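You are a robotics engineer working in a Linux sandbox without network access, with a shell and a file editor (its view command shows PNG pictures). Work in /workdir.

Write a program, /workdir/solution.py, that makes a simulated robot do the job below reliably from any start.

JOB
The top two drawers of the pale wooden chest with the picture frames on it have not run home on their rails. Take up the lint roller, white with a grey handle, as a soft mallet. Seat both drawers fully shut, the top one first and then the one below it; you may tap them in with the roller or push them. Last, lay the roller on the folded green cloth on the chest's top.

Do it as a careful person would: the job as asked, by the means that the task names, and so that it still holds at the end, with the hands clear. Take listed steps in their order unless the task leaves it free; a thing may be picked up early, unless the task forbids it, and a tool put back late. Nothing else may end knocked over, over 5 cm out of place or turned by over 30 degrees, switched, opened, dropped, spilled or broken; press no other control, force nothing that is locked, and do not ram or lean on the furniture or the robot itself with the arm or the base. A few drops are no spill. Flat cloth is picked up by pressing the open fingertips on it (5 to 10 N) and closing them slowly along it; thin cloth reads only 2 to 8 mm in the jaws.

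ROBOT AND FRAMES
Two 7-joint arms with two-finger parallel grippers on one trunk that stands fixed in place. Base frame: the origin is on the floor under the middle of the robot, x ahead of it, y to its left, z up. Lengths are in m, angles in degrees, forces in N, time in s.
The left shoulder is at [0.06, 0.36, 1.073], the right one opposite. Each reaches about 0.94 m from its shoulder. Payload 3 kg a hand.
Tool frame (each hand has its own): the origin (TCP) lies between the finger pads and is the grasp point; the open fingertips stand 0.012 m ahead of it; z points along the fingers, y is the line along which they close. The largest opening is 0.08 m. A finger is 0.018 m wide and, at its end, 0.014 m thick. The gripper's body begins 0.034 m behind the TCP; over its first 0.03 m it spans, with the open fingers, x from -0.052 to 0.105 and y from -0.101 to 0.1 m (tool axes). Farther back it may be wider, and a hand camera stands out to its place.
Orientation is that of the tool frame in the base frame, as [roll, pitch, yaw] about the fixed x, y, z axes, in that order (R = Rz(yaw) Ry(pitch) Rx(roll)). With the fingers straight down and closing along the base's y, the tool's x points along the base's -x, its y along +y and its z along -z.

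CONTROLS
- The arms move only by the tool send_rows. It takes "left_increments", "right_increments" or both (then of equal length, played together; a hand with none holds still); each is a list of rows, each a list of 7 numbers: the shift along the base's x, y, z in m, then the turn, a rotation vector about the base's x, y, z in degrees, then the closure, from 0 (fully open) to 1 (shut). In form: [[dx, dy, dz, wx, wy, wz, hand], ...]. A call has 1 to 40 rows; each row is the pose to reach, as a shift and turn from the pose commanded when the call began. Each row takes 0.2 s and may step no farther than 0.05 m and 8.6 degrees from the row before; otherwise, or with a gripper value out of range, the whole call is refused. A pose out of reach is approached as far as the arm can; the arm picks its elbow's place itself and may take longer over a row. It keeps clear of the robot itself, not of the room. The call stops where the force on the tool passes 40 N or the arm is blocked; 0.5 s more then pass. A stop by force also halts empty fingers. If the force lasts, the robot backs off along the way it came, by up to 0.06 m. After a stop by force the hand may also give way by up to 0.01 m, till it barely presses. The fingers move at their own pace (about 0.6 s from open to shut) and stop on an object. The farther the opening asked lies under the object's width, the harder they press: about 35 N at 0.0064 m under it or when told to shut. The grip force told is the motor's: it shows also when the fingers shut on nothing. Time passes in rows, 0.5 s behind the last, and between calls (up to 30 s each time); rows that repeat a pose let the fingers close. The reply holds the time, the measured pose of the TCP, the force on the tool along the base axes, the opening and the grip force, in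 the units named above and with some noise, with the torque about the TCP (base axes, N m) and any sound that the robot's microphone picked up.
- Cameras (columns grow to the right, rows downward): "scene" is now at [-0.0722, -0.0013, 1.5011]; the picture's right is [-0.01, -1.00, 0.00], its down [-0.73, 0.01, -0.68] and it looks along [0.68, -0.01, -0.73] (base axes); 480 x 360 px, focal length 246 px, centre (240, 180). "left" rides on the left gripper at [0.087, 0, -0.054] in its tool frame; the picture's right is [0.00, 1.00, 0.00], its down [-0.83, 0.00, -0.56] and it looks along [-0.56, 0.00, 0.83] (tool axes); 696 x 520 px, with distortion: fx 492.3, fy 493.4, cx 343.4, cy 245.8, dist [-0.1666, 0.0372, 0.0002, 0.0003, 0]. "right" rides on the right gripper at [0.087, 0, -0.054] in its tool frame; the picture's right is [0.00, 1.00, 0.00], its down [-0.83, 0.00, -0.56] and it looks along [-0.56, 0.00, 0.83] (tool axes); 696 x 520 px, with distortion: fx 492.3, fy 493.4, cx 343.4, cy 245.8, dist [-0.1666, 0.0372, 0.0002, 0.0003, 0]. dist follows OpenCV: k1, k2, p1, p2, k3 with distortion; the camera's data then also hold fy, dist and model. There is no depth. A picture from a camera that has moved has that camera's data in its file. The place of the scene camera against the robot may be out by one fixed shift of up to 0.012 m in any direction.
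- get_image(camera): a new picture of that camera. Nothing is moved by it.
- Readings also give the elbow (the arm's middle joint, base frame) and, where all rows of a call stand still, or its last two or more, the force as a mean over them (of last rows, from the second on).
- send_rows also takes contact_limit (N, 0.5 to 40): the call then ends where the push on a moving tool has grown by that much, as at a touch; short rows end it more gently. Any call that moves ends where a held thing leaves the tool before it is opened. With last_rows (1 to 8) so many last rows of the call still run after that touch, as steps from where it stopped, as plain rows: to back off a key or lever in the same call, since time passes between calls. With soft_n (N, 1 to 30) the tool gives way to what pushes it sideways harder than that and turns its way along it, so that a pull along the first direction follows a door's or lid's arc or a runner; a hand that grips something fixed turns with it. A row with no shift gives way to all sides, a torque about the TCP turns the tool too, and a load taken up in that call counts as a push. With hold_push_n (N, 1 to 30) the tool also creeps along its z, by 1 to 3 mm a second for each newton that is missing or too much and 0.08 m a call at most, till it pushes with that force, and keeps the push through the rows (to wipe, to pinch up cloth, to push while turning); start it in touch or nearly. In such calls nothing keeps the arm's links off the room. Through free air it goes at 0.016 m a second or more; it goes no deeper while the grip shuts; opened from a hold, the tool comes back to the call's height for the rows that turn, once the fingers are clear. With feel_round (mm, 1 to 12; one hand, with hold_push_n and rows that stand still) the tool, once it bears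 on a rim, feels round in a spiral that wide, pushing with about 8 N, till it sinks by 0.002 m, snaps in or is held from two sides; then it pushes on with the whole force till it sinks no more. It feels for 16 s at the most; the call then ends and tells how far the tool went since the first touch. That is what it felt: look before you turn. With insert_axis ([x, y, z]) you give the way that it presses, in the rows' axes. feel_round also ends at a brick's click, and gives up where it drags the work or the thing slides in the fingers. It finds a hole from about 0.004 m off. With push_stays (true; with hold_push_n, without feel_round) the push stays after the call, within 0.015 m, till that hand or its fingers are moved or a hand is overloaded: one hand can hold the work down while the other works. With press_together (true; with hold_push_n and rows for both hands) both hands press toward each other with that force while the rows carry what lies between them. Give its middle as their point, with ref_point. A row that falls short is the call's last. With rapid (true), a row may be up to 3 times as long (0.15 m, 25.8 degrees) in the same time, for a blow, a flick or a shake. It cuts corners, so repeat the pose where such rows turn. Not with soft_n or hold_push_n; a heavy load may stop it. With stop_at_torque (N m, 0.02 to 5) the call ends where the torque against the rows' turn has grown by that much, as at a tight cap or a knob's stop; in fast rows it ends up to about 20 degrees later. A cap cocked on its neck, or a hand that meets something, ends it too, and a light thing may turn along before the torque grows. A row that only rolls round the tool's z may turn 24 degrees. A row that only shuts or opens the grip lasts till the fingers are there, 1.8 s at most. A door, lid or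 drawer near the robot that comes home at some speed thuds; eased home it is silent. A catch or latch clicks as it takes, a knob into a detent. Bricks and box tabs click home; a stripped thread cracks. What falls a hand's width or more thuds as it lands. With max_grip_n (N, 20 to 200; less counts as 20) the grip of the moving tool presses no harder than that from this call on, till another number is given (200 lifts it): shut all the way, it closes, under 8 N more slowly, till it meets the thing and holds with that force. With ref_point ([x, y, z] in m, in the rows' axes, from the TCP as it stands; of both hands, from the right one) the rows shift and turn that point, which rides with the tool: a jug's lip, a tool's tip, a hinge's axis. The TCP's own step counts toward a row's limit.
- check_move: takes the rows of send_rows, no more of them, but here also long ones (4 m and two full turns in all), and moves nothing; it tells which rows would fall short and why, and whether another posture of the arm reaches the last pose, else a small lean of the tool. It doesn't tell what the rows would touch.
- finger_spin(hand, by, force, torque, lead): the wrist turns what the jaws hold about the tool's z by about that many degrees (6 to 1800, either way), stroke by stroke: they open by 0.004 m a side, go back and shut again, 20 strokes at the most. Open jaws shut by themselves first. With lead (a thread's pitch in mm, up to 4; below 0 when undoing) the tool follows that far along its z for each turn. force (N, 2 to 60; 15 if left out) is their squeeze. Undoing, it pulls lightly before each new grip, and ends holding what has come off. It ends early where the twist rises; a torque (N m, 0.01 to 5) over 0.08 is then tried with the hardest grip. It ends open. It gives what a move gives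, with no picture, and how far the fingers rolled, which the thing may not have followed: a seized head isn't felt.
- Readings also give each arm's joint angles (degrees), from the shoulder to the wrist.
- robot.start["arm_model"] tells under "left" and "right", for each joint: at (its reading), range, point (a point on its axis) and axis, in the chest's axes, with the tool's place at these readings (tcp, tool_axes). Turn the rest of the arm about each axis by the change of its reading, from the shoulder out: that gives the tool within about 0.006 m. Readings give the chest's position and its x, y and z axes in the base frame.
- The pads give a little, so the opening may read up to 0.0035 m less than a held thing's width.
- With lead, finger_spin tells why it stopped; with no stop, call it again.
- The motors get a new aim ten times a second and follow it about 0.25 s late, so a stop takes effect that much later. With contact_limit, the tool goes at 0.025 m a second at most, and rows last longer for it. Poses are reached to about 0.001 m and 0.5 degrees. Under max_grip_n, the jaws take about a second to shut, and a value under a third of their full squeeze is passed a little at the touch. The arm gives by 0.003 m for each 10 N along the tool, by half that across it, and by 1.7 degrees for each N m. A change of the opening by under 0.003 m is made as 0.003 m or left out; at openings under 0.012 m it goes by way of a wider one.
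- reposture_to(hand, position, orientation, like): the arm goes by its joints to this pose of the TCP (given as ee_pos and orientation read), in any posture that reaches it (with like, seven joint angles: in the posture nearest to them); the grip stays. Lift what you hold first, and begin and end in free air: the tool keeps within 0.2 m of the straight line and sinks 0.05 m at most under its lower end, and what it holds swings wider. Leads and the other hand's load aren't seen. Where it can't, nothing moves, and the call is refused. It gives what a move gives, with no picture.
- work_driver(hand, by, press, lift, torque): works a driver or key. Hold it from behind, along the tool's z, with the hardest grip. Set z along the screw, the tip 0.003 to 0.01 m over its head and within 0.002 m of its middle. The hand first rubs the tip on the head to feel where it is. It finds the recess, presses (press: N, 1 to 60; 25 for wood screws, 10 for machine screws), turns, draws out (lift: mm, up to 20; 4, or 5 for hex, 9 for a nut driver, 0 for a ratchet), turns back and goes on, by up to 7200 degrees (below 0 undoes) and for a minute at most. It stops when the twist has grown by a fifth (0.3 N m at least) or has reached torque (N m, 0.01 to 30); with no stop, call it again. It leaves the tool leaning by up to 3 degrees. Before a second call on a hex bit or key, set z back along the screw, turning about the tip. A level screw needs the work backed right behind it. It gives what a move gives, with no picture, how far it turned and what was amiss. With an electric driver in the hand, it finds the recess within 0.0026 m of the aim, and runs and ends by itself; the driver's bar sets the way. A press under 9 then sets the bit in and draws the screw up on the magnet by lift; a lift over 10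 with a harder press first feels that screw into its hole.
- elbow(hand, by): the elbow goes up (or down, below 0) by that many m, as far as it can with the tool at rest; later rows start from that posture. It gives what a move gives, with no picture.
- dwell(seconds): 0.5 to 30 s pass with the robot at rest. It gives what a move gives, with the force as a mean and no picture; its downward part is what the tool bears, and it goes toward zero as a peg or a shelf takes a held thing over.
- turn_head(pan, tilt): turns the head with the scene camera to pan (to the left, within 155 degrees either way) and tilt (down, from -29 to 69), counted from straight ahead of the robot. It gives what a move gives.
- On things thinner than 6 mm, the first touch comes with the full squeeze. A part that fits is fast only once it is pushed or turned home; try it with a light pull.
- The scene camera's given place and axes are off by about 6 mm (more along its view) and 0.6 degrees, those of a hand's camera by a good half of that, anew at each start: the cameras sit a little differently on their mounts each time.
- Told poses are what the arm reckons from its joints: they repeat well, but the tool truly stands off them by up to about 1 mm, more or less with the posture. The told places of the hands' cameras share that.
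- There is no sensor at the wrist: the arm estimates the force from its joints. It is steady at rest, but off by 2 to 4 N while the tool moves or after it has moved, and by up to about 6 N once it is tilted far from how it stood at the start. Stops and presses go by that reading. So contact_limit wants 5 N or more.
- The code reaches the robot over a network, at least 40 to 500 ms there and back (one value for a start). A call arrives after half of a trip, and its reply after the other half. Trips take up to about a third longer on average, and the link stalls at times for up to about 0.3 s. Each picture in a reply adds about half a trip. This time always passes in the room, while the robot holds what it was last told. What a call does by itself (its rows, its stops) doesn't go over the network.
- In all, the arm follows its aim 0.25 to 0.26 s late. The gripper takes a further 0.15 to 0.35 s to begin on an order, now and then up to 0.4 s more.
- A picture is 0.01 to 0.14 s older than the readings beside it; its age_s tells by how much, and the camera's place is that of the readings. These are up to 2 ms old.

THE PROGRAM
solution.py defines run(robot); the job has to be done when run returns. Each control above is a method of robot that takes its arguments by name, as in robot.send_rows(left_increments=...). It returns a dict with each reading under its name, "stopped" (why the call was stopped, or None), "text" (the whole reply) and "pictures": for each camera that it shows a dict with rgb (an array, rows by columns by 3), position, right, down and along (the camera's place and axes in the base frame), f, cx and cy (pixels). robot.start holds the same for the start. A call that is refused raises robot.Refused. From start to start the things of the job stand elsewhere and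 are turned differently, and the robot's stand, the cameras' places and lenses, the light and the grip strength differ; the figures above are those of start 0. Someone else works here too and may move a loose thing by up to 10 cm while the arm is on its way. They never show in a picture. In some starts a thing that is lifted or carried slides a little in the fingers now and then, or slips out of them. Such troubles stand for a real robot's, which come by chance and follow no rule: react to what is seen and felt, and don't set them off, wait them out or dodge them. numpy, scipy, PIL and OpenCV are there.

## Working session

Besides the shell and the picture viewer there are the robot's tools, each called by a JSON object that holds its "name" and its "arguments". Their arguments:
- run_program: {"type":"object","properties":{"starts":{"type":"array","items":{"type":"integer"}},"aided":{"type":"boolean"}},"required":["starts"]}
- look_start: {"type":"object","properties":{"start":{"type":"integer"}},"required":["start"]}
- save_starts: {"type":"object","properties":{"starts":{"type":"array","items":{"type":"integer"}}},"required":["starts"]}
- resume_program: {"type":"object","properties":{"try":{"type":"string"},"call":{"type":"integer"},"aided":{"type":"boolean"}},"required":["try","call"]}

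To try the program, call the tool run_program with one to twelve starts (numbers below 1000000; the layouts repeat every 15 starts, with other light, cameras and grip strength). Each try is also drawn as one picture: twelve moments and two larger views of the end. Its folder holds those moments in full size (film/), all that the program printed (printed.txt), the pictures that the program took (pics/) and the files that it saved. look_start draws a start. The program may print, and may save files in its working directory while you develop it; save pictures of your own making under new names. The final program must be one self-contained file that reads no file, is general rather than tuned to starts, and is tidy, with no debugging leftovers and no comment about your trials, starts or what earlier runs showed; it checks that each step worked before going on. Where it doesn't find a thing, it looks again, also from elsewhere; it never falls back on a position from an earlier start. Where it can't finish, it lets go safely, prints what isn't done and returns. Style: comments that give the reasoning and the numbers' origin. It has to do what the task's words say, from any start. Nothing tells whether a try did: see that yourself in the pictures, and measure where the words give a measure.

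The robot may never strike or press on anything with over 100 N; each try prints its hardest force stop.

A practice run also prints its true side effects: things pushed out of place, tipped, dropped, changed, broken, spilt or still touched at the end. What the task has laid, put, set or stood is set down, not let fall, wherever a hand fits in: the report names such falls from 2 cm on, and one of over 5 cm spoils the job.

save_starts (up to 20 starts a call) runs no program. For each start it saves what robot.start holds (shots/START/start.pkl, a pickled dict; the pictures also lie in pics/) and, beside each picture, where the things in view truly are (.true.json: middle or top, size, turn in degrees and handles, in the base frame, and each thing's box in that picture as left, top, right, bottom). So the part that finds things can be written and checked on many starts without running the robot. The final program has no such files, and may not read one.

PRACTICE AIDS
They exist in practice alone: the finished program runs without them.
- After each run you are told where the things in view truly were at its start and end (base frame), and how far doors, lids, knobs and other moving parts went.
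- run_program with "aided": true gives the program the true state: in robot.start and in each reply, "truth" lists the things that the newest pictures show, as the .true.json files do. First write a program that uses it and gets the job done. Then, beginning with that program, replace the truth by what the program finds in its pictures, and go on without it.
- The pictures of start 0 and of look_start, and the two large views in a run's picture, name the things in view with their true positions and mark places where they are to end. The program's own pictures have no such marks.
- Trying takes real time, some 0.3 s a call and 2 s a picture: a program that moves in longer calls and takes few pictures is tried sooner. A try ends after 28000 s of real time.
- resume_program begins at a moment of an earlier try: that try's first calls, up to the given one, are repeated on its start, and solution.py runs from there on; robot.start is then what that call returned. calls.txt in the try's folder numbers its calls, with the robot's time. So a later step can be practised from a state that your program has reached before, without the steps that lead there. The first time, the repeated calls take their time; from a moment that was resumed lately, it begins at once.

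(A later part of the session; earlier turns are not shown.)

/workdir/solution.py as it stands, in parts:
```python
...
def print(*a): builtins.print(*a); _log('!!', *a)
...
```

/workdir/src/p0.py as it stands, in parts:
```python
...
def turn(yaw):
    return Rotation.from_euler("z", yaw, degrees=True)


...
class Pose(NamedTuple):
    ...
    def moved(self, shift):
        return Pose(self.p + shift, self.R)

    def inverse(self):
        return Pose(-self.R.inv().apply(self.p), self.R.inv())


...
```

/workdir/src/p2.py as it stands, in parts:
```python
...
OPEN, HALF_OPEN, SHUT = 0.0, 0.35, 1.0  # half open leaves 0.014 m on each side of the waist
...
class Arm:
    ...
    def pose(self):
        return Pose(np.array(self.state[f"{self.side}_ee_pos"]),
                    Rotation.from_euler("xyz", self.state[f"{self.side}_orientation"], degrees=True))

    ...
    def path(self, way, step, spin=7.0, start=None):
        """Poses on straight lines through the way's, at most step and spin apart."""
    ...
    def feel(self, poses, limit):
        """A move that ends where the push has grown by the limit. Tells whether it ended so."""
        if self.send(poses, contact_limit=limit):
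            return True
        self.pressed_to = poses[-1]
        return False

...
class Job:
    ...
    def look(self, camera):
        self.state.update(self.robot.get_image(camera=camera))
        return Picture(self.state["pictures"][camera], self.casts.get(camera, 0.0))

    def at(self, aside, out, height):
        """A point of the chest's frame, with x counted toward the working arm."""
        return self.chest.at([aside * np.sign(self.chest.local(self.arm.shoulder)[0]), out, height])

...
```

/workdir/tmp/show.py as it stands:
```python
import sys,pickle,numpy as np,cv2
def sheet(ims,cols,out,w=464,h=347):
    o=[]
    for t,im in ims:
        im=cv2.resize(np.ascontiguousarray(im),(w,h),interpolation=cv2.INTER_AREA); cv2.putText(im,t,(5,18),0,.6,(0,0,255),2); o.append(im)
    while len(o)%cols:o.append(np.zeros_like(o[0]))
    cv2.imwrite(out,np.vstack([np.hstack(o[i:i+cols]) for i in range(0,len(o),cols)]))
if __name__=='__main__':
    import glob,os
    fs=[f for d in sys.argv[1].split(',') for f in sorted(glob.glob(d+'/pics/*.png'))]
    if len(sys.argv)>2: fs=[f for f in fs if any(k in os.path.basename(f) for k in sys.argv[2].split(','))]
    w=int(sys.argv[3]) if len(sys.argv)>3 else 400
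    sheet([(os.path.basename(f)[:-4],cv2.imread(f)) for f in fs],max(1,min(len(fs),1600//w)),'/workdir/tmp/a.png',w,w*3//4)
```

{"name": "run_program", "arguments": {"starts": [105,106,107,108,109,110,111,112,113,114,116,119]}}

```text
start 105: the program ran to its end; ended at 92 s after 45 calls; force stops 0; side effects: none; picture: runs/012_start105/film.png
truly, at the start (base frame, m): lint roller middle [0.585, -0.008, 1.046], turned 42.0 degrees; top chest drawer middle [0.762, 0.089, 0.944], slid to 0.05 (shut 0.0, open 0.36); fourth chest drawer middle [0.758, 0.094, 0.784], slid to 0.05 (shut 0.0, open 0.36); folded cleaning cloth middle [0.749, -0.222, 1.03], turned -168.0 degrees; photo frame middle [0.793, 0.023, 1.109], turned -93.0 degrees; pinned note middle [0.696, -0.288, 0.867], its own corners [[0.643, -0.271, 0.86], [0.718, -0.325, 0.823], [0.74, -0.323, 0.891], [0.67, -0.254, 0.912]], 39% lying open; colouring pencil middle [0.675, 0.08, 0.931], turned -136.0 degrees; pinned note middle [0.57, -0.158, 0.815], its own corners [[0.472, -0.093, 0.698], [0.65, -0.254, 0.701], [0.654, -0.238, 0.939], [0.484, -0.068, 0.931]], 10% lying open; photo frame middle [0.999, -0.039, 1.141], turned -97.0 degrees
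truly, at the end (base frame, m): lint roller middle [0.741, -0.241, 1.066], turned 60.0 degrees; top chest drawer middle [0.798, 0.054, 0.944], slid to -0.0 (shut 0.0, open 0.36); fourth chest drawer middle [0.793, 0.058, 0.784], slid to -0.0 (shut 0.0, open 0.36); folded cleaning cloth middle [0.749, -0.222, 1.03], turned -168.0 degrees; window handle middle [0.71, -0.469, 1.5], turned to 0.0 degrees (shut 0.0, open 90.0); photo frame middle [0.793, 0.023, 1.109], turned -93.0 degrees
truly, parts that move: top chest drawer slides from 0 (shut) to 360 (open) mm: 50 at the start, -0 to 50 on the way, -0 at the end; fourth chest drawer slides from 0 (shut) to 360 (open) mm: 50 at the start, -0 to 50 on the way, -0 at the end; window handle turns from 0 (shut) to 90 (open) degrees: 0 at the start, 0 to 0 on the way, 0 at the end; third chest drawer slides from 0 (shut) to 360 (open) mm: 0 at the start, 0 to 0 on the way, 0 at the end
Both drawers are shut and the roller lies on the cloth.

start 106: the program ran to its end; ended at 108 s after 55 calls; force stops 0; side effects: none; picture: runs/012_start106/film.png
truly, at the start (base frame, m): lint roller middle [0.658, -0.008, 1.046], turned 45.0 degrees; top chest drawer middle [0.833, 0.089, 0.944], slid to 0.05 (shut 0.0, open 0.36); fourth chest drawer middle [0.829, 0.094, 0.784], slid to 0.05 (shut 0.0, open 0.36); folded cleaning cloth middle [0.745, -0.138, 1.03], turned -30.0 degrees; photo frame middle [0.861, 0.062, 1.109], turned -93.0 degrees; window handle middle [0.781, -0.469, 1.5], turned to 0.0 degrees (shut 0.0, open 90.0); colouring pencil middle [0.746, 0.08, 0.931], turned -136.0 degrees; colouring pencil middle [0.759, 0.099, 0.931], turned -135.0 degrees
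truly, at the end (base frame, m): lint roller middle [0.727, -0.147, 1.066], turned 14.0 degrees; top chest drawer middle [0.868, 0.054, 0.944], slid to -0.0 (shut 0.0, open 0.36); fourth chest drawer middle [0.864, 0.058, 0.784], slid to -0.0 (shut 0.0, open 0.36); folded cleaning cloth middle [0.745, -0.138, 1.03], turned -30.0 degrees; photo frame middle [0.861, 0.062, 1.109], turned -93.0 degrees
truly, parts that move: top chest drawer slides from 0 (shut) to 360 (open) mm: 50 at the start, -0 to 50 on the way, -0 at the end; fourth chest drawer slides from 0 (shut) to 360 (open) mm: 50 at the start, -0 to 50 on the way, -0 at the end; window handle turns from 0 (shut) to 90 (open) degrees: 0 at the start, 0 to 0 on the way, 0 at the end; third chest drawer slides from 0 (shut) to 360 (open) mm: 0 at the start, 0 to 0 on the way, 0 at the end
Setback: the roller is not where it was seen.
Both drawers are shut and the roller lies on the cloth.

start 107: the program ran to its end; ended at 101 s after 45 calls; force stops 0; side effects: none; picture: runs/012_start107/film.png
truly, at the start (base frame, m): lint roller middle [0.622, -0.196, 1.046], turned 153.0 degrees; top chest drawer middle [0.762, 0.018, 0.944], slid to 0.05 (shut 0.0, open 0.36); fourth chest drawer middle [0.758, 0.023, 0.784], slid to 0.05 (shut 0.0, open 0.36); folded cleaning cloth middle [0.837, -0.337, 1.03], turned 64.0 degrees; photo frame middle [0.838, -0.058, 1.109], turned -93.0 degrees; colouring pencil middle [0.732, 0.082, 0.931], turned -136.0 degrees; colouring pencil middle [0.675, 0.009, 0.931], turned -136.0 degrees; colouring pencil middle [0.688, 0.028, 0.931], turned -135.0 degrees; pinned note middle [0.696, -0.359, 0.867], its own corners [[0.643, -0.342, 0.86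], [0.717, -0.396, 0.823], [0.739, -0.394, 0.891], [0.67, -0.325, 0.912]], 39% lying open
truly, at the end (base frame, m): lint roller middle [0.797, -0.334, 1.066], turned 0.0 degrees; top chest drawer middle [0.798, -0.017, 0.944], slid to -0.0 (shut 0.0, open 0.36); fourth chest drawer middle [0.793, -0.013, 0.784], slid to -0.0 (shut 0.0, open 0.36); folded cleaning cloth middle [0.837, -0.337, 1.03], turned 64.0 degrees; window handle middle [0.71, -0.54, 1.5], turned to 0.0 degrees (shut 0.0, open 90.0); photo frame middle [0.838, -0.058, 1.109], turned -93.0 degrees
truly, parts that move: top chest drawer slides from 0 (shut) to 360 (open) mm: 50 at the start, -0 to 50 on the way, -0 at the end; fourth chest drawer slides from 0 (shut) to 360 (open) mm: 50 at the start, -0 to 50 on the way, -0 at the end; window handle turns from 0 (shut) to 90 (open) degrees: 0 at the start, 0 to 0 on the way, 0 at the end; third chest drawer slides from 0 (shut) to 360 (open) mm: 0 at the start, 0 to 0 on the way, 0 at the end
Both drawers are shut and the roller lies on the cloth.

start 108: the program ran to its end; ended at 118 s after 55 calls; force stops 0; side effects: none; picture: runs/012_start108/film.png
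truly, at the start (base frame, m): lint roller middle [0.576, 0.004, 1.046], turned 45.0 degrees; top chest drawer middle [0.762, 0.089, 0.944], slid to 0.05 (shut 0.0, open 0.36); fourth chest drawer middle [0.758, 0.093, 0.784], slid to 0.05 (shut 0.0, open 0.36); folded cleaning cloth middle [0.785, -0.205, 1.03], turned -24.0 degrees; photo frame middle [0.778, 0.073, 1.109], turned -93.0 degrees; photo frame middle [0.912, 0.263, 1.109], turned -83.0 degrees; colouring pencil middle [0.732, 0.152, 0.931], turned -136.0 degrees; colouring pencil middle [0.753, 0.165, 0.931], turned -134.0 degrees; colouring pencil middle [0.688, 0.098, 0.931], turned -135.0 degrees; colouring pencil middle [0.709, 0.111, 0.931], turned -135.0 degrees; colouring pencil middle [0.728, 0.121, 0.931], turned -134.0 degrees; colouring pencil middle [0.779, 0.171, 0.931], turned -134.0 degrees; colouring pencil middle [0.803, 0.208, 0.931], turned -134.0 degrees; colouring pencil middle [0.675, 0.08, 0.931], turned -136.0 degrees; colouring pencil middle [0.817, 0.224, 0.931], turned -136.0 degrees; colouring pencil middle [0.801, 0.182, 0.931], turned -134.0 degrees
truly, at the end (base frame, m): lint roller middle [0.768, -0.21, 1.066], turned 15.0 degrees; top chest drawer middle [0.798, 0.054, 0.944], slid to -0.0 (shut 0.0, open 0.36); fourth chest drawer middle [0.793, 0.058, 0.784], slid to -0.0 (shut 0.0, open 0.36); folded cleaning cloth middle [0.785, -0.205, 1.03], turned -24.0 degrees; window handle middle [0.71, -0.47, 1.5], turned to 0.0 degrees (shut 0.0, open 90.0); photo frame middle [0.778, 0.073, 1.109], turned -93.0 degrees
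truly, parts that move: top chest drawer slides from 0 (shut) to 360 (open) mm: 50 at the start, -0 to 50 on the way, -0 at the end; fourth chest drawer slides from 0 (shut) to 360 (open) mm: 50 at the start, -0 to 50 on the way, -0 at the end; window handle turns from 0 (shut) to 90 (open) degrees: 0 at the start, 0 to 0 on the way, 0 at the end; third chest drawer slides from 0 (shut) to 360 (open) mm: 0 at the start, 0 to 0 on the way, 0 at the end
Setback: the roller is not where it was seen.
Both drawers are shut and the roller lies on the cloth.

start 109: the program ran to its end; ended at 101 s after 45 calls; force stops 0; side effects: none; picture: runs/012_start109/film.png
truly, at the start (base frame, m): lint roller middle [0.623, -0.04, 1.046], turned -9.0 degrees; top chest drawer middle [0.762, 0.089, 0.944], slid to 0.05 (shut 0.0, open 0.36); fourth chest drawer middle [0.758, 0.093, 0.784], slid to 0.05 (shut 0.0, open 0.36); folded cleaning cloth middle [0.849, -0.235, 1.03], turned -121.0 degrees; photo frame middle [0.779, 0.072, 1.109], turned -93.0 degrees; photo frame middle [0.914, 0.261, 1.109], turned -83.0 degrees; colouring pencil middle [0.675, 0.08, 0.931], turned -136.0 degrees; colouring pencil middle [0.688, 0.098, 0.931], turned -135.0 degrees; colouring pencil middle [0.732, 0.152, 0.931], turned -136.0 degrees; colouring pencil middle [0.753, 0.165, 0.931], turned -134.0 degrees
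truly, at the end (base frame, m): lint roller middle [0.833, -0.235, 1.066], turned 15.0 degrees; top chest drawer middle [0.798, 0.054, 0.944], slid to -0.0 (shut 0.0, open 0.36); fourth chest drawer middle [0.793, 0.058, 0.784], slid to -0.0 (shut 0.0, open 0.36); folded cleaning cloth middle [0.849, -0.235, 1.03], turned -121.0 degrees; photo frame middle [0.779, 0.072, 1.109], turned -93.0 degrees
truly, parts that move: top chest drawer slides from 0 (shut) to 360 (open) mm: 50 at the start, -0 to 50 on the way, -0 at the end; fourth chest drawer slides from 0 (shut) to 360 (open) mm: 50 at the start, -0 to 50 on the way, -0 at the end; third chest drawer slides from 0 (shut) to 360 (open) mm: 0 at the start, 0 to 0 on the way, 0 at the end
Both drawers are shut and the roller lies on the cloth.

start 110: the program ran to its end; ended at 89 s after 45 calls; force stops 0; side effects: none; picture: runs/012_start110/film.png
truly, at the start (base frame, m): lint roller middle [0.571, 0.008, 1.046], turned 45.0 degrees; top chest drawer middle [0.762, 0.089, 0.944], slid to 0.05 (shut 0.0, open 0.36); fourth chest drawer middle [0.758, 0.093, 0.784], slid to 0.05 (shut 0.0, open 0.36); folded cleaning cloth middle [0.81, -0.211, 1.03], turned -138.0 degrees; photo frame middle [0.774, 0.077, 1.109], turned -93.0 degrees; colouring pencil middle [0.675, 0.08, 0.931], turned -136.0 degrees; colouring pencil middle [0.688, 0.098, 0.931], turned -135.0 degrees
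truly, at the end (base frame, m): lint roller middle [0.792, -0.209, 1.066], turned -1.0 degrees; top chest drawer middle [0.798, 0.054, 0.944], slid to -0.0 (shut 0.0, open 0.36); fourth chest drawer middle [0.793, 0.058, 0.784], slid to -0.0 (shut 0.0, open 0.36); folded cleaning cloth middle [0.81, -0.211, 1.03], turned -138.0 degrees; window handle middle [0.71, -0.47, 1.5], turned to 0.0 degrees (shut 0.0, open 90.0); photo frame middle [0.774, 0.077, 1.109], turned -93.0 degrees
truly, parts that move: top chest drawer slides from 0 (shut) to 360 (open) mm: 50 at the start, -0 to 50 on the way, -0 at the end; fourth chest drawer slides from 0 (shut) to 360 (open) mm: 50 at the start, -0 to 50 on the way, -0 at the end; window handle turns from 0 (shut) to 90 (open) degrees: 0 at the start, 0 to 0 on the way, 0 at the end; third chest drawer slides from 0 (shut) to 360 (open) mm: 0 at the start, 0 to 0 on the way, 0 at the end
Both drawers are shut and the roller lies on the cloth.

start 111: the program ran to its end; ended at 134 s after 62 calls; force stops 0; side effects: none; picture: runs/012_start111/film.png
truly, at the start (base frame, m): lint roller middle [0.667, -0.052, 1.046], turned -100.0 degrees; top chest drawer middle [0.833, 0.089, 0.944], slid to 0.05 (shut 0.0, open 0.36); fourth chest drawer middle [0.829, 0.093, 0.784], slid to 0.05 (shut 0.0, open 0.36); folded cleaning cloth middle [0.87, -0.233, 1.03], turned -147.0 degrees
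truly, at the end (base frame, m): lint roller middle [0.851, -0.239, 1.066], turned -2.0 degrees; top chest drawer middle [0.868, 0.054, 0.944], slid to -0.0 (shut 0.0, open 0.36); fourth chest drawer middle [0.864, 0.058, 0.784], slid to -0.0 (shut 0.0, open 0.36); folded cleaning cloth middle [0.87, -0.233, 1.03], turned -147.0 degrees; photo frame middle [0.907, 0.015, 1.109], turned -93.0 degrees
truly, parts that move: top chest drawer slides from 0 (shut) to 360 (open) mm: 50 at the start, -0 to 50 on the way, -0 at the end; fourth chest drawer slides from 0 (shut) to 360 (open) mm: 50 at the start, -0 to 50 on the way, -0 at the end; window handle turns from 0 (shut) to 90 (open) degrees: 0 at the start, 0 to 0 on the way, 0 at the end; third chest drawer slides from 0 (shut) to 360 (open) mm: 0 at the start, 0 to 0 on the way, 0 at the end
Both drawers are shut and the roller lies on the cloth.

start 112: the program ran to its end; ended at 149 s after 74 calls; force stops 0; side effects: none; picture: runs/012_start112/film.png
truly, at the start (base frame, m): lint roller middle [0.705, -0.073, 1.046], turned -149.0 degrees; top chest drawer middle [0.833, 0.089, 0.944], slid to 0.05 (shut 0.0, open 0.36); fourth chest drawer middle [0.829, 0.093, 0.784], slid to 0.05 (shut 0.0, open 0.36); folded cleaning cloth middle [0.882, -0.178, 1.03], turned -8.0 degrees; photo frame middle [0.844, 0.077, 1.109], turned -93.0 degrees
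truly, at the end (base frame, m): lint roller middle [0.864, -0.175, 1.066], turned 0.0 degrees; top chest drawer middle [0.868, 0.054, 0.944], slid to -0.0 (shut 0.0, open 0.36); fourth chest drawer middle [0.864, 0.058, 0.784], slid to -0.0 (shut 0.0, open 0.36); folded cleaning cloth middle [0.883, -0.178, 1.03], turned -8.0 degrees; photo frame middle [0.844, 0.077, 1.109], turned -93.0 degrees
truly, parts that move: top chest drawer slides from 0 (shut) to 360 (open) mm: 50 at the start, -0 to 50 on the way, -0 at the end; fourth chest drawer slides from 0 (shut) to 360 (open) mm: 50 at the start, -0 to 50 on the way, -0 at the end; third chest drawer slides from 0 (shut) to 360 (open) mm: 0 at the start, 0 to 0 on the way, 0 at the end
Setback: the roller is not where it was seen.
Both drawers are shut and the roller lies on the cloth.

start 113: the program ran to its end; ended at 180 s after 104 calls; force stops 0; side effects: lint roller on the floor; lint roller was dropped, not set down; picture: runs/012_start113/film.png
truly, at the start (base frame, m): lint roller middle [0.66, -0.112, 1.046], turned -143.0 degrees; top chest drawer middle [0.833, 0.018, 0.944], slid to 0.05 (shut 0.0, open 0.36); fourth chest drawer middle [0.829, 0.023, 0.784], slid to 0.05 (shut 0.0, open 0.36); folded cleaning cloth middle [0.8, -0.255, 1.03], turned 123.0 degrees; colouring pencil middle [0.759, 0.028, 0.931], turned -135.0 degrees; colouring pencil middle [0.803, 0.082, 0.931], turned -136.0 degrees; colouring pencil middle [0.746, 0.009, 0.931], turned -136.0 degrees; colouring pencil middle [0.78, 0.04, 0.931], turned -135.0 degrees
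truly, at the end (base frame, m): lint roller middle [0.505, 0.257, 0.026], turned 40.0 degrees; top chest drawer middle [0.868, -0.017, 0.944], slid to -0.0 (shut 0.0, open 0.36); fourth chest drawer middle [0.85, 0.002, 0.784], slid to 0.0201 (shut 0.0, open 0.36); folded cleaning cloth middle [0.802, -0.259, 1.03], turned 122.0 degrees; photo frame middle [0.919, -0.068, 1.109], turned -93.0 degrees
truly, parts that move: top chest drawer slides from 0 (shut) to 360 (open) mm: 50 at the start, -0 to 50 on the way, -0 at the end; fourth chest drawer slides from 0 (shut) to 360 (open) mm: 50 at the start, 20.1 to 50 on the way, 20.1 at the end; window handle turns from 0 (shut) to 90 (open) degrees: 0 at the start, 0 to 0 on the way, 0 at the end
Setback: the right hand fell short of its aim.
Setback: the right hand fell short of its aim.
Setback: the right hand fell short of its aim.
Setback: the right hand fell short of its aim.
Setback: stopped in row 8 (right hand): the held thing left the tool; the commanded pose is now the measured one.
Stopped, because the roller and the cloth were not both found on the chest. Not done: shutting the top drawer, shutting the second drawer, laying the roller on the cloth.

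start 114: the program ran to its end; ended at 93 s after 45 calls; force stops 0; side effects: none; picture: runs/012_start114/film.png
truly, at the start (base frame, m): lint roller middle [0.583, -0.053, 1.046], turned 45.0 degrees; top chest drawer middle [0.762, 0.089, 0.944], slid to 0.05 (shut 0.0, open 0.36); fourth chest drawer middle [0.758, 0.094, 0.784], slid to 0.05 (shut 0.0, open 0.36); folded cleaning cloth middle [0.735, -0.205, 1.03], turned -138.0 degrees; photo frame middle [0.786, 0.016, 1.109], turned -93.0 degrees
truly, at the end (base frame, m): lint roller middle [0.718, -0.208, 1.066], turned -1.0 degrees; top chest drawer middle [0.798, 0.054, 0.944], slid to -0.0 (shut 0.0, open 0.36); fourth chest drawer middle [0.793, 0.058, 0.784], slid to -0.0 (shut 0.0, open 0.36); folded cleaning cloth middle [0.735, -0.205, 1.03], turned -138.0 degrees; photo frame middle [0.786, 0.016, 1.109], turned -93.0 degrees
truly, parts that move: top chest drawer slides from 0 (shut) to 360 (open) mm: 50 at the start, -0 to 50 on the way, -0 at the end; fourth chest drawer slides from 0 (shut) to 360 (open) mm: 50 at the start, -0 to 50 on the way, -0 at the end; third chest drawer slides from 0 (shut) to 360 (open) mm: 0 at the start, 0 to 0 on the way, 0 at the end
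Both drawers are shut and the roller lies on the cloth.

start 116: the program ran to its end; ended at 110 s after 45 calls; force stops 0; side effects: none; picture: runs/012_start116/film.png
truly, at the start (base frame, m): lint roller middle [0.657, -0.063, 1.046], turned 56.0 degrees; top chest drawer middle [0.762, 0.018, 0.944], slid to 0.05 (shut 0.0, open 0.36); fourth chest drawer middle [0.758, 0.023, 0.784], slid to 0.05 (shut 0.0, open 0.36); folded cleaning cloth middle [0.78, -0.257, 1.03], turned -45.0 degrees; photo frame middle [0.848, -0.067, 1.109], turned -93.0 degrees; colouring pencil middle [0.828, 0.172, 0.931], turned -136.0 degrees; colouring pencil middle [0.803, 0.137, 0.931], turned -134.0 degrees; colouring pencil middle [0.839, 0.19, 0.931], turned -136.0 degrees; colouring pencil middle [0.817, 0.153, 0.931], turned -136.0 degrees; colouring pencil middle [0.753, 0.094, 0.931], turned -134.0 degrees; colouring pencil middle [0.732, 0.082, 0.931], turned -136.0 degrees; photo frame middle [0.982, 0.122, 1.109], turned -83.0 degrees; colouring pencil middle [0.779, 0.1, 0.931], turned -134.0 degrees; colouring pencil middle [0.859, 0.197, 0.931], turned -136.0 degrees; colouring pencil middle [0.868, 0.221, 0.931], turned -134.0 degrees; colouring pencil middle [0.801, 0.111, 0.931], turned -134.0 degrees
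truly, at the end (base frame, m): lint roller middle [0.76, -0.257, 1.066], turned 0.0 degrees; top chest drawer middle [0.798, -0.017, 0.944], slid to -0.0 (shut 0.0, open 0.36); fourth chest drawer middle [0.793, -0.013, 0.784], slid to -0.0 (shut 0.0, open 0.36); folded cleaning cloth middle [0.78, -0.257, 1.03], turned -45.0 degrees; window handle middle [0.71, -0.54, 1.5], turned to 0.0 degrees (shut 0.0, open 90.0); photo frame middle [0.848, -0.067, 1.109], turned -93.0 degrees
truly, parts that move: top chest drawer slides from 0 (shut) to 360 (open) mm: 50 at the start, -0 to 50 on the way, -0 at the end; fourth chest drawer slides from 0 (shut) to 360 (open) mm: 50 at the start, -0 to 50 on the way, -0 at the end; window handle turns from 0 (shut) to 90 (open) degrees: 0 at the start, 0 to 0 on the way, 0 at the end; third chest drawer slides from 0 (shut) to 360 (open) mm: 0 at the start, 0 to 0 on the way, 0 at the end
Both drawers are shut and the roller lies on the cloth.

start 119: the program ran to its end; ended at 113 s after 45 calls; force stops 0; side effects: none; picture: runs/012_start119/film.png
truly, at the start (base frame, m): lint roller middle [0.63, -0.1, 1.046], turned -167.0 degrees; top chest drawer middle [0.798, 0.054, 0.944], slid to 0.05 (shut 0.0, open 0.36); fourth chest drawer middle [0.793, 0.058, 0.784], slid to 0.05 (shut 0.0, open 0.36); folded cleaning cloth middle [0.849, -0.298, 1.03], turned -91.0 degrees; window handle middle [0.745, -0.505, 1.5], turned to 0.0 degrees (shut 0.0, open 90.0); photo frame middle [0.88, -0.029, 1.109], turned -93.0 degrees; colouring pencil middle [0.768, 0.117, 0.931], turned -136.0 degrees; colouring pencil middle [0.789, 0.13, 0.931], turned -134.0 degrees; colouring pencil middle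 [0.723, 0.063, 0.931], turned -135.0 degrees; colouring pencil middle [0.745, 0.075, 0.931], turned -135.0 degrees; colouring pencil middle [0.763, 0.086, 0.931], turned -134.0 degrees
truly, at the end (base frame, m): lint roller middle [0.824, -0.301, 1.066], turned 15.0 degrees; top chest drawer middle [0.833, 0.018, 0.944], slid to -0.0 (shut 0.0, open 0.36); fourth chest drawer middle [0.829, 0.023, 0.784], slid to -0.0 (shut 0.0, open 0.36); folded cleaning cloth middle [0.849, -0.298, 1.03], turned -90.0 degrees; window handle middle [0.745, -0.505, 1.5], turned to 0.0 degrees (shut 0.0, open 90.0); photo frame middle [0.88, -0.029, 1.109], turned -93.0 degrees
truly, parts that move: top chest drawer slides from 0 (shut) to 360 (open) mm: 50 at the start, -0 to 50 on the way, -0 at the end; fourth chest drawer slides from 0 (shut) to 360 (open) mm: 50 at the start, -0 to 50 on the way, -0 at the end; window handle turns from 0 (shut) to 90 (open) degrees: 0 at the start, 0 to 0 on the way, 0 at the end; third chest drawer slides from 0 (shut) to 360 (open) mm: 0 at the start, 0 to 0 on the way, 0 at the end
Both drawers are shut and the roller lies on the cloth.
```

```bash
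cd /workdir; python3 tmp/summ.py 012; cut -c1-220 runs/012_start113/log.txt | sed -n '1,175p' | grep -v "layings\|find_frames\|find_cloth"
```

```text
105 rot1 q114 r0.76 G(0,0,0) r0.84 r0.64 D19/0.44 P30s25/23 D20/0.44 t0 P30s25/23 D21/0.44 s1 S6s+3 r0.78 t0 s1
106 rot1 q93 r0.78 G(0,0,0) r0.76 !the_roller_is_not_where_it_w r0.74 G(0,0,0) r0.79 r0.47 D-3/0.48 P30s25/24 D-3/0.48 t0 P30s26/23 D8/0.42 s-1 S6s+1 r0.76 t0 s-1
107 rot1 q95 r0.79 G(0,0,0) r0.66 r0.67 D-1/0.44 P30s26/23 D-2/0.43 t0 P30s25/23 D-2/0.42 s-2 S6s-1 r0.66 t0 s-2
108 rot1 q100 r0.72 G(0,0,0) r0.02 !the_roller_is_not_where_it_w r0.63 G(0,0,0) r0.56 r0.37 D1/0.38 P30s25/19 D4/0.41 t0 P30s25/19 D4/0.41 s0 S6s+1 r0.62 t0 s0
109 rot1 q103 r0.69 G(0,0,0) r0.81 r0.66 D5/0.40 P30s23/23 D4/0.40 t1 P30s22/23 D13/0.41 s-1 S6s-1 r0.68 t0 s-1
110 rot1 q99 r0.75 G(0,0,0) r0.84 r0.66 D1/0.42 P30s18/24 D2/0.41 t0 P30s19/24 D2/0.41 s2 S6s-1 r0.77 t0 s2
111 rot1 q104 r0.73 G(180,0,0) r0.68 r0.39 S6s-22 r0.71 G(0,0,0) r0.60 r0.32 D6/0.29 P30s33/25 D10/0.31 t0 P30s33/25 D9/0.30 s-2 S6s-5 r0.64 t0 s-2
112 rot1 q98 r0.74 G(180,0,0) r0.69 r0.38 S6s-20 r0.71 G(0,0,0) r0.55 r-0.00 !the_roller_is_not_where_it_w r0.62 G(0,0,0) r0.54 r0.46 D5/0.33 P30s27/22 D15/0.34 t0 P30s28/21 D15/0.37 s-2 S6s-0 r0.72 t0 s-2
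113 rot1 q91 r0.65 G(180,0,0) r0.70 r0.41 S6s-25 r0.68 G(0,0,0) r0.54 r0.34 D2/0.45 P30-/24 D46/0.47 t0 !the_right_hand_fell_short_of D49/0.47 !the_right_hand_fell_short_of D58/0.46 !the_right_hand_fell_short_of D58/0.46 !the_right_hand_fell_short_of !stopped_in_row_8_(right_hand r0.33 r0.20 r0.29 r0.25 r0.26
114 rot1 q102 r0.72 G(0,0,0) r0.69 r0.35 D4/0.36 P30s34/24 D4/0.36 t0 P30s33/24 D8/0.39 s-2 S6s-2 r0.64 t0 s-2
116 rot1 q106 r0.77 G(0,0,0) r0.78 r0.52 D8/0.45 P30s35/23 D9/0.45 t0 P30s34/23 D10/0.44 s-1 S6s+2 r0.76 t0 s-1
119 rot1 q98 r0.75 G(0,0,0) r0.61 r0.68 D1/0.41 P30s30/23 D5/0.41 t0 P30s30/23 D7/0.40 s-2 S6s-2 r0.70 t0 s-2
   fit_chest -> [210.9814, S(0.759,0.078,44.3)] 1.0s
   fit_chest -> [216.9571, S(0.762,0.080,44.3)] 0.9s
   fit_chest -> [216.8635, S(0.762,0.080,44.3)] 1.0s
   fit_chest -> [140.3091, S(0.751,0.071,47.1)] 0.8s
     l t9.2 n8  p [0.5035, 0.4158, 1.3553] e [0, 0, 0] F [2.7, -0.3, -1.2] gap 0.0799 q7 -52.9 rot 0 elb [0.01, 0.39, 1.4] 
     r t11.2 n6  p [0.5939, -0.2276, 1.3588] e [0, 0, 0] F [-1.0, -0.2, 2.7] gap 0.0799 q7 0.5 rot 0 elb [0.17, -0.34, 1.38] 
     pic 0 left
     pic 1 right
   fit_chest -> [150.6129, S(0.775,0.098,44.5)] 0.7s
> survey
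> withdraw
     r t13.7 n1  p [0.6089, -0.2136, 1.3583] e [0, 0, 0] F [-0.8, 2.7, 1.5] gap 0.0799 q7 0.6 rot 0 elb [0.19, -0.33, 1.37] 
     pic 2 right
     pic 3 left
     pic 4 scene
   fit_roller -> [P([0.664, -0.114, 1.046],-143), 0.6477] 0.1s
     pic 5 left
> take
   plan_grasp -> [(180, 0), 0, [P([0.59, -0.139, 1.24],-143), P([0.682, -0.1, 1.136],-143), P([0.682, -0.1, 1.046],-143)]] 2.8s
     r t23.4 n10  p [0.6827, -0.0998, 1.1361] e [0, 0, 1] F [1.7, 0.7, 3.6] gap 0.0522 q7 -11.8 rot 0 elb [0.24, -0.3, 1.34] 
     pic 6 right
   fit_roller -> [P([0.663, -0.114, 1.046],-143), 0.7026] 0.1s
     r t29.1 n24 8.0 p [0.6818, -0.0994, 1.0453] e [0, 0, 0] F [-1.3, 0.5, 1.8] gap 0.0522 q7 -11.6 rot 0 elb [0.25, -0.3, 1.33] 
     pic 7 right
   fit_roller -> [P([0.669, -0.113, 1.046],-143), 0.4146] 0.1s
     r t31.2 n6  p [0.6815, -0.0989, 1.0443] e [0, 1, -1] F [1.0, -0.7, 2.1] gap 0.0244 q7 -11.3 rot 1 elb [0.25, -0.3, 1.33] 
> turn_round
     r t35.2 n13 10.0 p [0.6978, -0.1608, 1.0611] e [0, -1, 1] F [1.4, 2.0, 0.6] gap 0.0244 q7 25.8 rot 0 elb [0.24, -0.31, 1.34] 
> set_down
     r t38.4 n21 6.0 p [0.6986, -0.1612, 1.0416] e [1, 0, 22] F [-1.3, 0.5, 2.2] gap 0.0241 q7 25.9 rot 1 elb [0.25, -0.31, 1.34] stopped in row 13 (right hand): the force on the tool change
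     r t40.6 n6  p [0.6979, -0.161, 1.0421] e [-1, 0, 0] F [-0.8, 2.3, 1.9] gap 0.0522 q7 25.8 rot 1 elb [0.25, -0.31, 1.33] 
> survey
> withdraw
     r t43.8 n13  p [0.6031, -0.1909, 1.2399] e [1, 0, 0] F [1.1, -0.4, -0.3] gap 0.0522 q7 25.0 rot 0 elb [0.15, -0.33, 1.39] 
     r t45.7 n5  p [0.6084, -0.2138, 1.3588] e [-1, 0, 0] F [2.2, 1.5, 1.5] gap 0.0799 q7 0.6 rot 1 elb [0.18, -0.33, 1.37] 
     pic 8 right
     pic 9 left
     pic 10 scene
   fit_roller -> [P([0.676, -0.159, 1.046],172), 0.6816] 0.1s
     pic 11 left
> take
   plan_grasp -> [(0, 0), 0, [P([0.603, -0.192, 1.24],-8), P([0.699, -0.162, 1.136],-8), P([0.699, -0.162, 1.046],-8)]] 2.4s
     r t56.6 n28  p [0.6985, -0.1617, 1.1365] e [0, 1, 1] F [1.9, 1.3, 2.3] gap 0.0522 q7 -152.3 rot 0 elb [0.24, -0.32, 1.34] 
     pic 12 right
   fit_roller -> [P([0.671, -0.152, 1.046],171), 0.5415] 0.1s
     r t62.4 n24 8.0 p [0.6946, -0.1563, 1.0443] e [1, 0, -1] F [-1.2, 0.2, 0.8] gap 0.0522 q7 -150.3 rot 0 elb [0.25, -0.31, 1.33] 
     pic 13 right
   fit_roller -> [P([0.676, -0.156, 1.046],172), 0.3449] 0.1s
     r t64.5 n6  p [0.6945, -0.1564, 1.0436] e [0, 0, -1] F [-0.1, 0.4, 2.0] gap 0.0241 q7 -150.3 rot 0 elb [0.25, -0.31, 1.34] 
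     r t67.1 n10  p [0.6946, -0.1563, 1.135] e [1, 0, -1] F [1.0, 1.9, 0.0] gap 0.0241 q7 -150.6 rot 0 elb [0.24, -0.32, 1.34] 
> inspect
     r t73.1 n27  p [0.4645, 0.1289, 1.1505] e [0, 0, 1] F [0.9, 0.6, -1.5] gap 0.0241 q7 7.8 rot 1 elb [0.17, -0.25, 1.36] 
     r t75.1 n6  p [0.4648, 0.1293, 0.9846] e [0, 0, 0] F [-1.5, -0.1, 0.1] gap 0.0241 q7 10.0 rot 1 elb [0.19, -0.23, 1.34] 
     pic 14 left
   fit_droop -> [2.2562, 0.4463] 0.2s
   drawer_out top -> 0.0510 0.0s
> push top
     r t78.5 n12  p [0.5214, 0.1852, 0.9851] e [-1, 0, 0] F [-0.1, 1.1, 0.5] gap 0.0241 q7 90.7 rot 0 elb [0.22, -0.17, 1.29] 
     r t88.6 n35 30.0 p [0.6006, 0.1065, 0.9962] e [-8, 10, 11] F [-17.0, 14.5, 20.2] gap 0.0237 q7 80.4 rot 1 elb [0.24, -0.2, 1.29] 
     r t90.0 n4  p [0.5444, 0.162, 0.9843] e [1, -1, -1] F [1.9, 0.2, 1.8] gap 0.0237 q7 88.3 rot 0 elb [0.22, -0.18, 1.29] 
> inspect
     r t93.2 n13  p [0.4637, 0.1292, 0.9858] e [-1, 0, 1] F [1.0, -0.1, 0.6] gap 0.0237 q7 10.0 rot 0 elb [0.19, -0.23, 1.34] 
     pic 15 left
   fit_droop -> [46.0435, 0.4723] 0.2s
   drawer_out top -> 0.0000 0.0s
> put_back
> withdraw
     r t95.7 n7  p [0.4652, 0.1292, 1.15] e [1, 0, 0] F [0.6, -0.7, -0.6] gap 0.0237 q7 8.5 rot 0 elb [0.17, -0.25, 1.36] 
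     r t101.7 n27  p [0.6779, -0.14, 1.1351] e [-17, 16, 1] F [1.0, 0.1, 0.5] gap 0.0237 q7 -147.4 rot 0 elb [0.35, -0.29, 1.22] 
!! Setback: the right hand fell short of its aim.
> withdraw
     r t104.0 n8  p [0.5412, 0.0079, 1.15] e [0, 0, 0] F [0.8, -0.4, -0.1] gap 0.0237 q7 -134.4 rot 0 elb [0.25, -0.28, 1.33] 
> inspect
     r t108.7 n20  p [0.464, 0.1296, 1.1491] e [-1, 0, -1] F [0.7, 0.4, 0.2] gap 0.0237 q7 8.4 rot 0 elb [0.17, -0.25, 1.36] 
     r t110.7 n6  p [0.4647, 0.1292, 0.9854] e [0, 0, 0] F [-1.2, -1.4, 1.9] gap 0.0237 q7 10.8 rot 0 elb [0.2, -0.24, 1.34] 
     pic 16 left
   fit_droop -> [48.5601, 0.4652] 0.2s
> put_back
> withdraw
     r t113.1 n7  p [0.4647, 0.1285, 1.1501] e [0, -1, 0] F [-1.3, 0.4, 1.9] gap 0.0233 q7 9.1 rot 1 elb [0.17, -0.25, 1.36] 
     r t119.1 n27  p [0.6766, -0.1369, 1.1351] e [-18, 20, 1] F [0.2, 0.3, 2.2] gap 0.0233 q7 -146.1 rot 0 elb [0.35, -0.28, 1.2] 
!! Setback: the right hand fell short of its aim.
> withdraw
     r t121.5 n8  p [0.5412, 0.0081, 1.1501] e [0, 0, 0] F [-1.1, -0.9, -0.7] gap 0.0233 q7 -133.6 rot 1 elb [0.25, -0.28, 1.33] 
> inspect
     r t126.1 n20  p [0.4647, 0.1297, 1.1492] e [0, 1, -1] F [0.6, -0.3, 2.5] gap 0.0233 q7 9.0 rot 0 elb [0.17, -0.25, 1.36] 
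     r t127.9 n6  p [0.4643, 0.1286, 0.9859] e [0, -1, 1] F [-0.7, 0.5, 0.8] gap 0.0233 q7 11.4 rot 1 elb [0.2, -0.24, 1.34] 
     pic 17 left
   fit_droop -> [57.8306, 0.4587] 0.2s
> put_back
> withdraw
     r t130.4 n7  p [0.4643, 0.1288, 1.1497] e [0, 0, 0] F [-0.6, 0.7, 0.1] gap 0.0233 q7 9.4 rot 0 elb [0.17, -0.25, 1.36] 
     r t136.4 n27  p [0.6776, -0.1395, 1.1351] e [-17, 17, 1] F [1.9, -0.8, 1.0] gap 0.0233 q7 -146.3 rot 0 elb [0.35, -0.29, 1.21] 
!! Setback: the right hand fell short of its aim.
> withdraw
     r t138.7 n8  p [0.5405, 0.0084, 1.1494] e [-1, 0, -1] F [1.1, 1.5, 1.0] gap 0.0233 q7 -132.9 rot 0 elb [0.25, -0.28, 1.33] 
> inspect
     r t143.3 n20  p [0.4641, 0.1289, 1.15] e [0, 0, 0] F [-1.1, 1.0, 1.4] gap 0.0233 q7 8.9 rot 1 elb [0.17, -0.26, 1.36] 
     r t145.1 n6  p [0.4647, 0.1298, 0.9858] e [0, 1, 1] F [0.3, 0.5, 1.7] gap 0.0233 q7 11.9 rot 0 elb [0.2, -0.24, 1.34] 
     pic 18 left
   fit_droop -> [57.9810, 0.4612] 0.2s
> put_back
> withdraw
     r t147.5 n7  p [0.4646, 0.1284, 1.1503] e [0, -1, 0] F [1.1, 0.2, 1.1] gap 0.0218 q7 9.4 rot 0 elb [0.17, -0.26, 1.36] 
     r t153.6 n27  p [0.6783, -0.139, 1.1343] e [-16, 17, 1] F [-0.6, 0.0, 0.3] gap 0.0218 q7 -145.5 rot 0 elb [0.35, -0.28, 1.19] 
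!! Setback: the right hand fell short of its aim.
> withdraw
     r t156.0 n8  p [0.5407, 0.0086, 1.1504] e [0, 0, 0] F [-0.7, 1.8, 1.8] gap 0.0215 q7 -132.2 rot 0 elb [0.25, -0.28, 1.33] 
> inspect
     r t158.1 n20  p [0.5179, 0.0456, 1.1497] e [53, -84, 0] F [0.8, 0.5, 0.6] gap 0.0 q7 -96.7 rot 88 elb [0.18, -0.3, 1.37] stopped in row 8 (right hand): the held thing left the tool;
!! Setback: stopped in row 8 (right hand): the held thing left the tool; the commanded pose is now the measured one.
> survey
> withdraw
     r t160.5 n6  p [0.5178, 0.0456, 1.1498] e [0, 0, 0] F [-0.3, 0.9, 0.3] gap 0.0518 q7 -96.6 rot 0 elb [0.18, -0.3, 1.37] 
     r t163.1 n10  p [0.4433, -0.0212, 1.24] e [0, 0, 0] F [0.9, 0.1, 0.9] gap 0.0518 q7 -100.4 rot 0 elb [0.08, -0.33, 1.4] 
     r t167.2 n17  p [0.6087, -0.2133, 1.3586] e [0, 0, 0] F [1.1, 0.5, 2.4] gap 0.0799 q7 2.0 rot 0 elb [0.19, -0.34, 1.37] 
     pic 19 right
     pic 20 left
     pic 21 scene
   fit_roller -> [P([1.247, -0.172, 1.046],180), 0.3259] 0.1s
     r t170.6 n7  p [0.6196, -0.2528, 1.359] e [0, 0, 0] F [0.7, 1.8, 1.1] gap 0.0799 q7 -44.4 rot 1 elb [0.2, -0.34, 1.37] 
     pic 22 right
     pic 23 left
     pic 24 scene
   fit_roller -> [P([1.202, -0.148, 1.046],17), 0.2029] 0.0s
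     r t174.9 n13  p [0.5915, -0.1013, 1.3752] e [0, 0, 0] F [-0.8, 0.8, 2.2] gap 0.0799 q7 56.0 rot 0 elb [0.19, -0.3, 1.37] 
     pic 25 right
     pic 26 left
     pic 27 scene
   fit_roller -> [P([1.212, -0.211, 1.046],-10), 0.2949] 0.0s
     r t178.3 n8  p [0.6007, -0.1281, 1.3744] e [0, 1, 0] F [1.0, 0.7, 1.8] gap 0.0799 q7 0.8 rot 1 elb [0.17, -0.32, 1.38] 
     pic 28 right
     pic 29 left
     pic 30 scene
   fit_roller -> [P([1.337, -0.06, 1.046],3), 0.2455] 0.1s
     pic 31 right
     pic 32 left
     pic 33 scene
   fit_roller -> [P([1.34, -0.059, 1.046],3), 0.2649] 0.0s
> withdraw
!! Stopped, because the roller and the cloth were not both found on the chest. Not done: shutting the top drawer, shutting the second drawer, laying the roller on the cloth.
```

View /workdir/runs/012_start113/film.png

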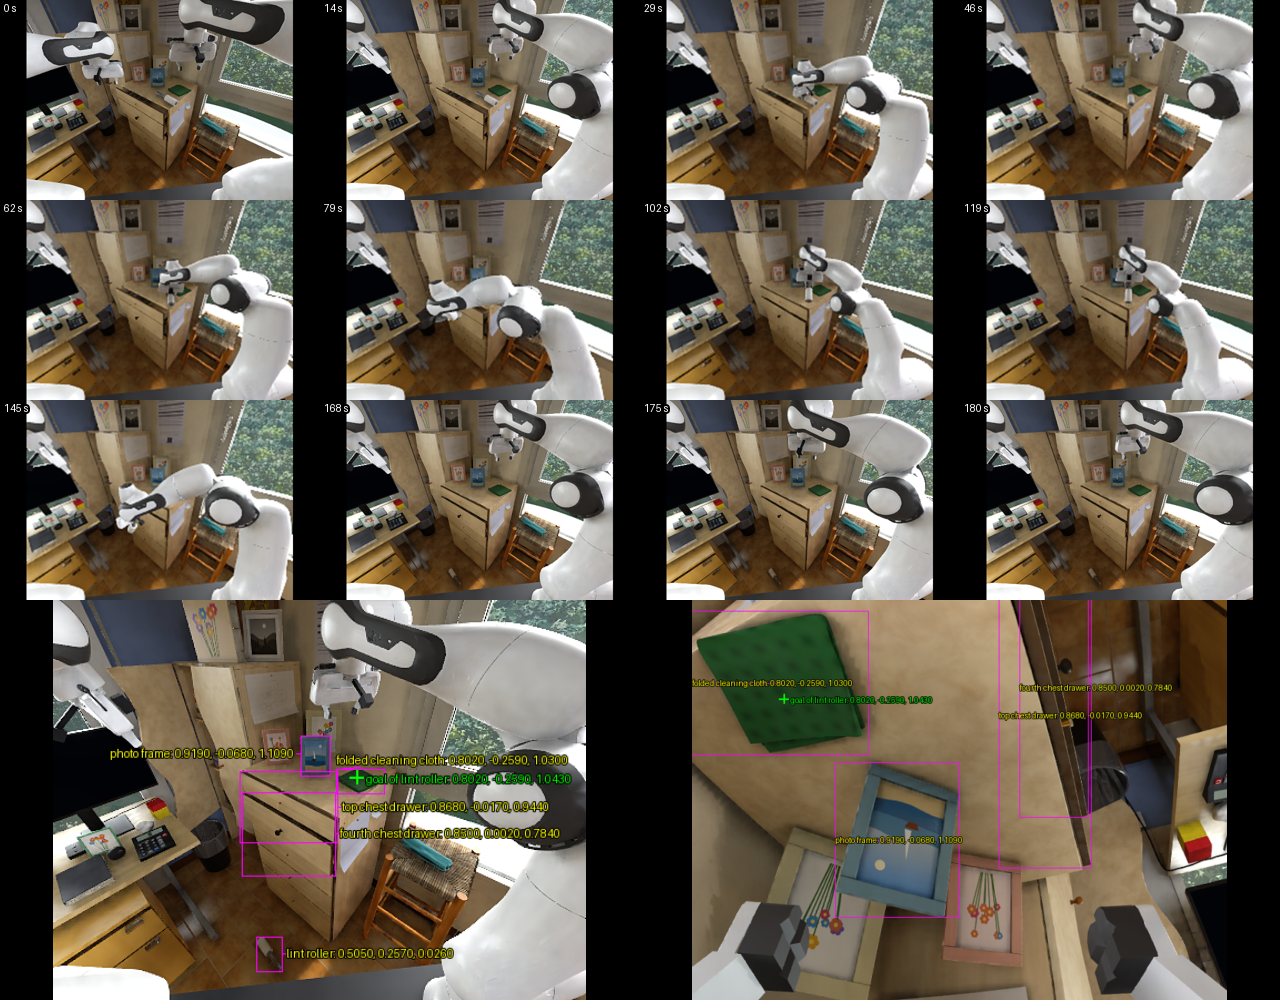

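```bash
cd /workdir/tmp; python3 showk.py ../runs/012_start113 13,14,15,17 640 2>&1 | tail -2; cat showk.py; sed -n 28,46p ../runs/012_start113/calls.txt; ls ../runs/012_start113/film
```

```text
import sys,pickle,numpy as np,cv2
from show import sheet
P=pickle.load(open(sys.argv[1]+'/pics.pkl','rb'))
ks=[int(k) for k in sys.argv[2].split(',')]
w=int(sys.argv[3]) if len(sys.argv)>3 else 530
sheet([(f'{k} {P[k][0]}',P[k][1]['rgb'][...,::-1]) for k in ks],max(1,min(len(ks),1600//w)),'/workdir/tmp/a.png',w,w*3//4)
28 23.5 s get_image
29 29.1 s send_rows
30 29.2 s get_image
31 31.2 s send_rows
32 31.4 s check_move
33 35.2 s send_rows
34 38.4 s send_rows
35 40.6 s send_rows
36 43.8 s send_rows
37 43.9 s check_move
38 45.7 s send_rows
39 45.8 s get_image
40 46.0 s get_image
41 46.2 s get_image
42 47.9 s get_image
43 50.4 s check_move
44 56.6 s send_rows
45 56.8 s get_image
46 62.4 s send_rows
00_0s.png
01_14s.png
02_29s.png
03_46s.png
04_62s.png
05_79s.png
06_102s.png
07_119s.png
08_145s.png
09_168s.png
10_175s.png
11_180s.png
```

View /workdir/tmp/a.png

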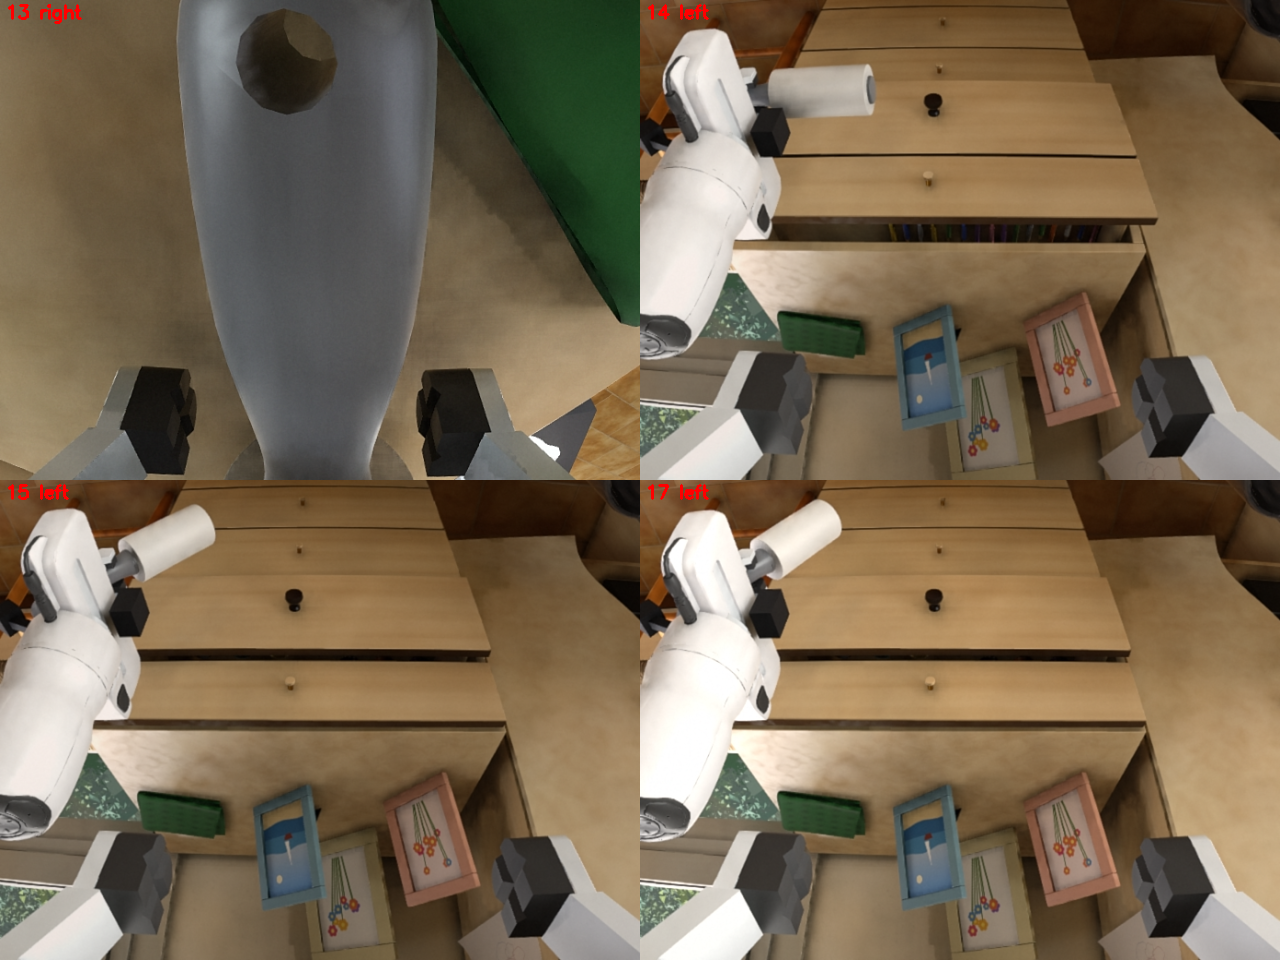

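```bash
cd /workdir; sed -n 47,60p runs/012_start113/calls.txt; cp solution.py tmp/solution_012.py; cat src/p0.py src/p1.py src/p2.py > solution.py; cat >> solution.py <<'EOF'


def run(robot):
    job = Job(robot); arm = job.arms[1]; arm.closure = SHUT
    def tell(tag):
        job.look('left'); st = job.state
        for t in st.get('truth', []):
            if t['name'] == 'lint roller':
                g = np.array(t['handles'][0]) - t['centre']
                print(tag, st['time'], 'p', st['right_ee_pos'], 'pitch', round(np.degrees(np.arctan2(g[2], np.hypot(*g[:2]))), 1), 'in hand', np.round(arm.pose.inverse().at(np.array(t['centre'])) * 1000), 'F', st['right_force'], 'T', st['right_torque'], 'gap', arm.gap, [t['now'] for t in st['truth'] if 'now' in t][:2])
    tell('start')
    p = arm.pose; d = turn(44.5).apply([0, -1, 0])
    for k in range(1, 12):
        goal = p.moved(d * (0.035 + 0.008 * k))
        r = arm.feel(arm.path([goal], 0.01 if k == 1 else 0.002), 30.0)
        tell(k)
        if r: break
EOF
```

```text
47 62.5 s get_image
48 64.5 s send_rows
49 67.1 s send_rows
50 73.1 s send_rows
51 75.1 s send_rows
52 75.2 s get_image
53 78.5 s send_rows
54 88.6 s send_rows
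55 90.0 s send_rows
56 93.2 s send_rows
57 93.3 s get_image
58 95.7 s send_rows
59 101.7 s send_rows
60 104.0 s send_rows
```

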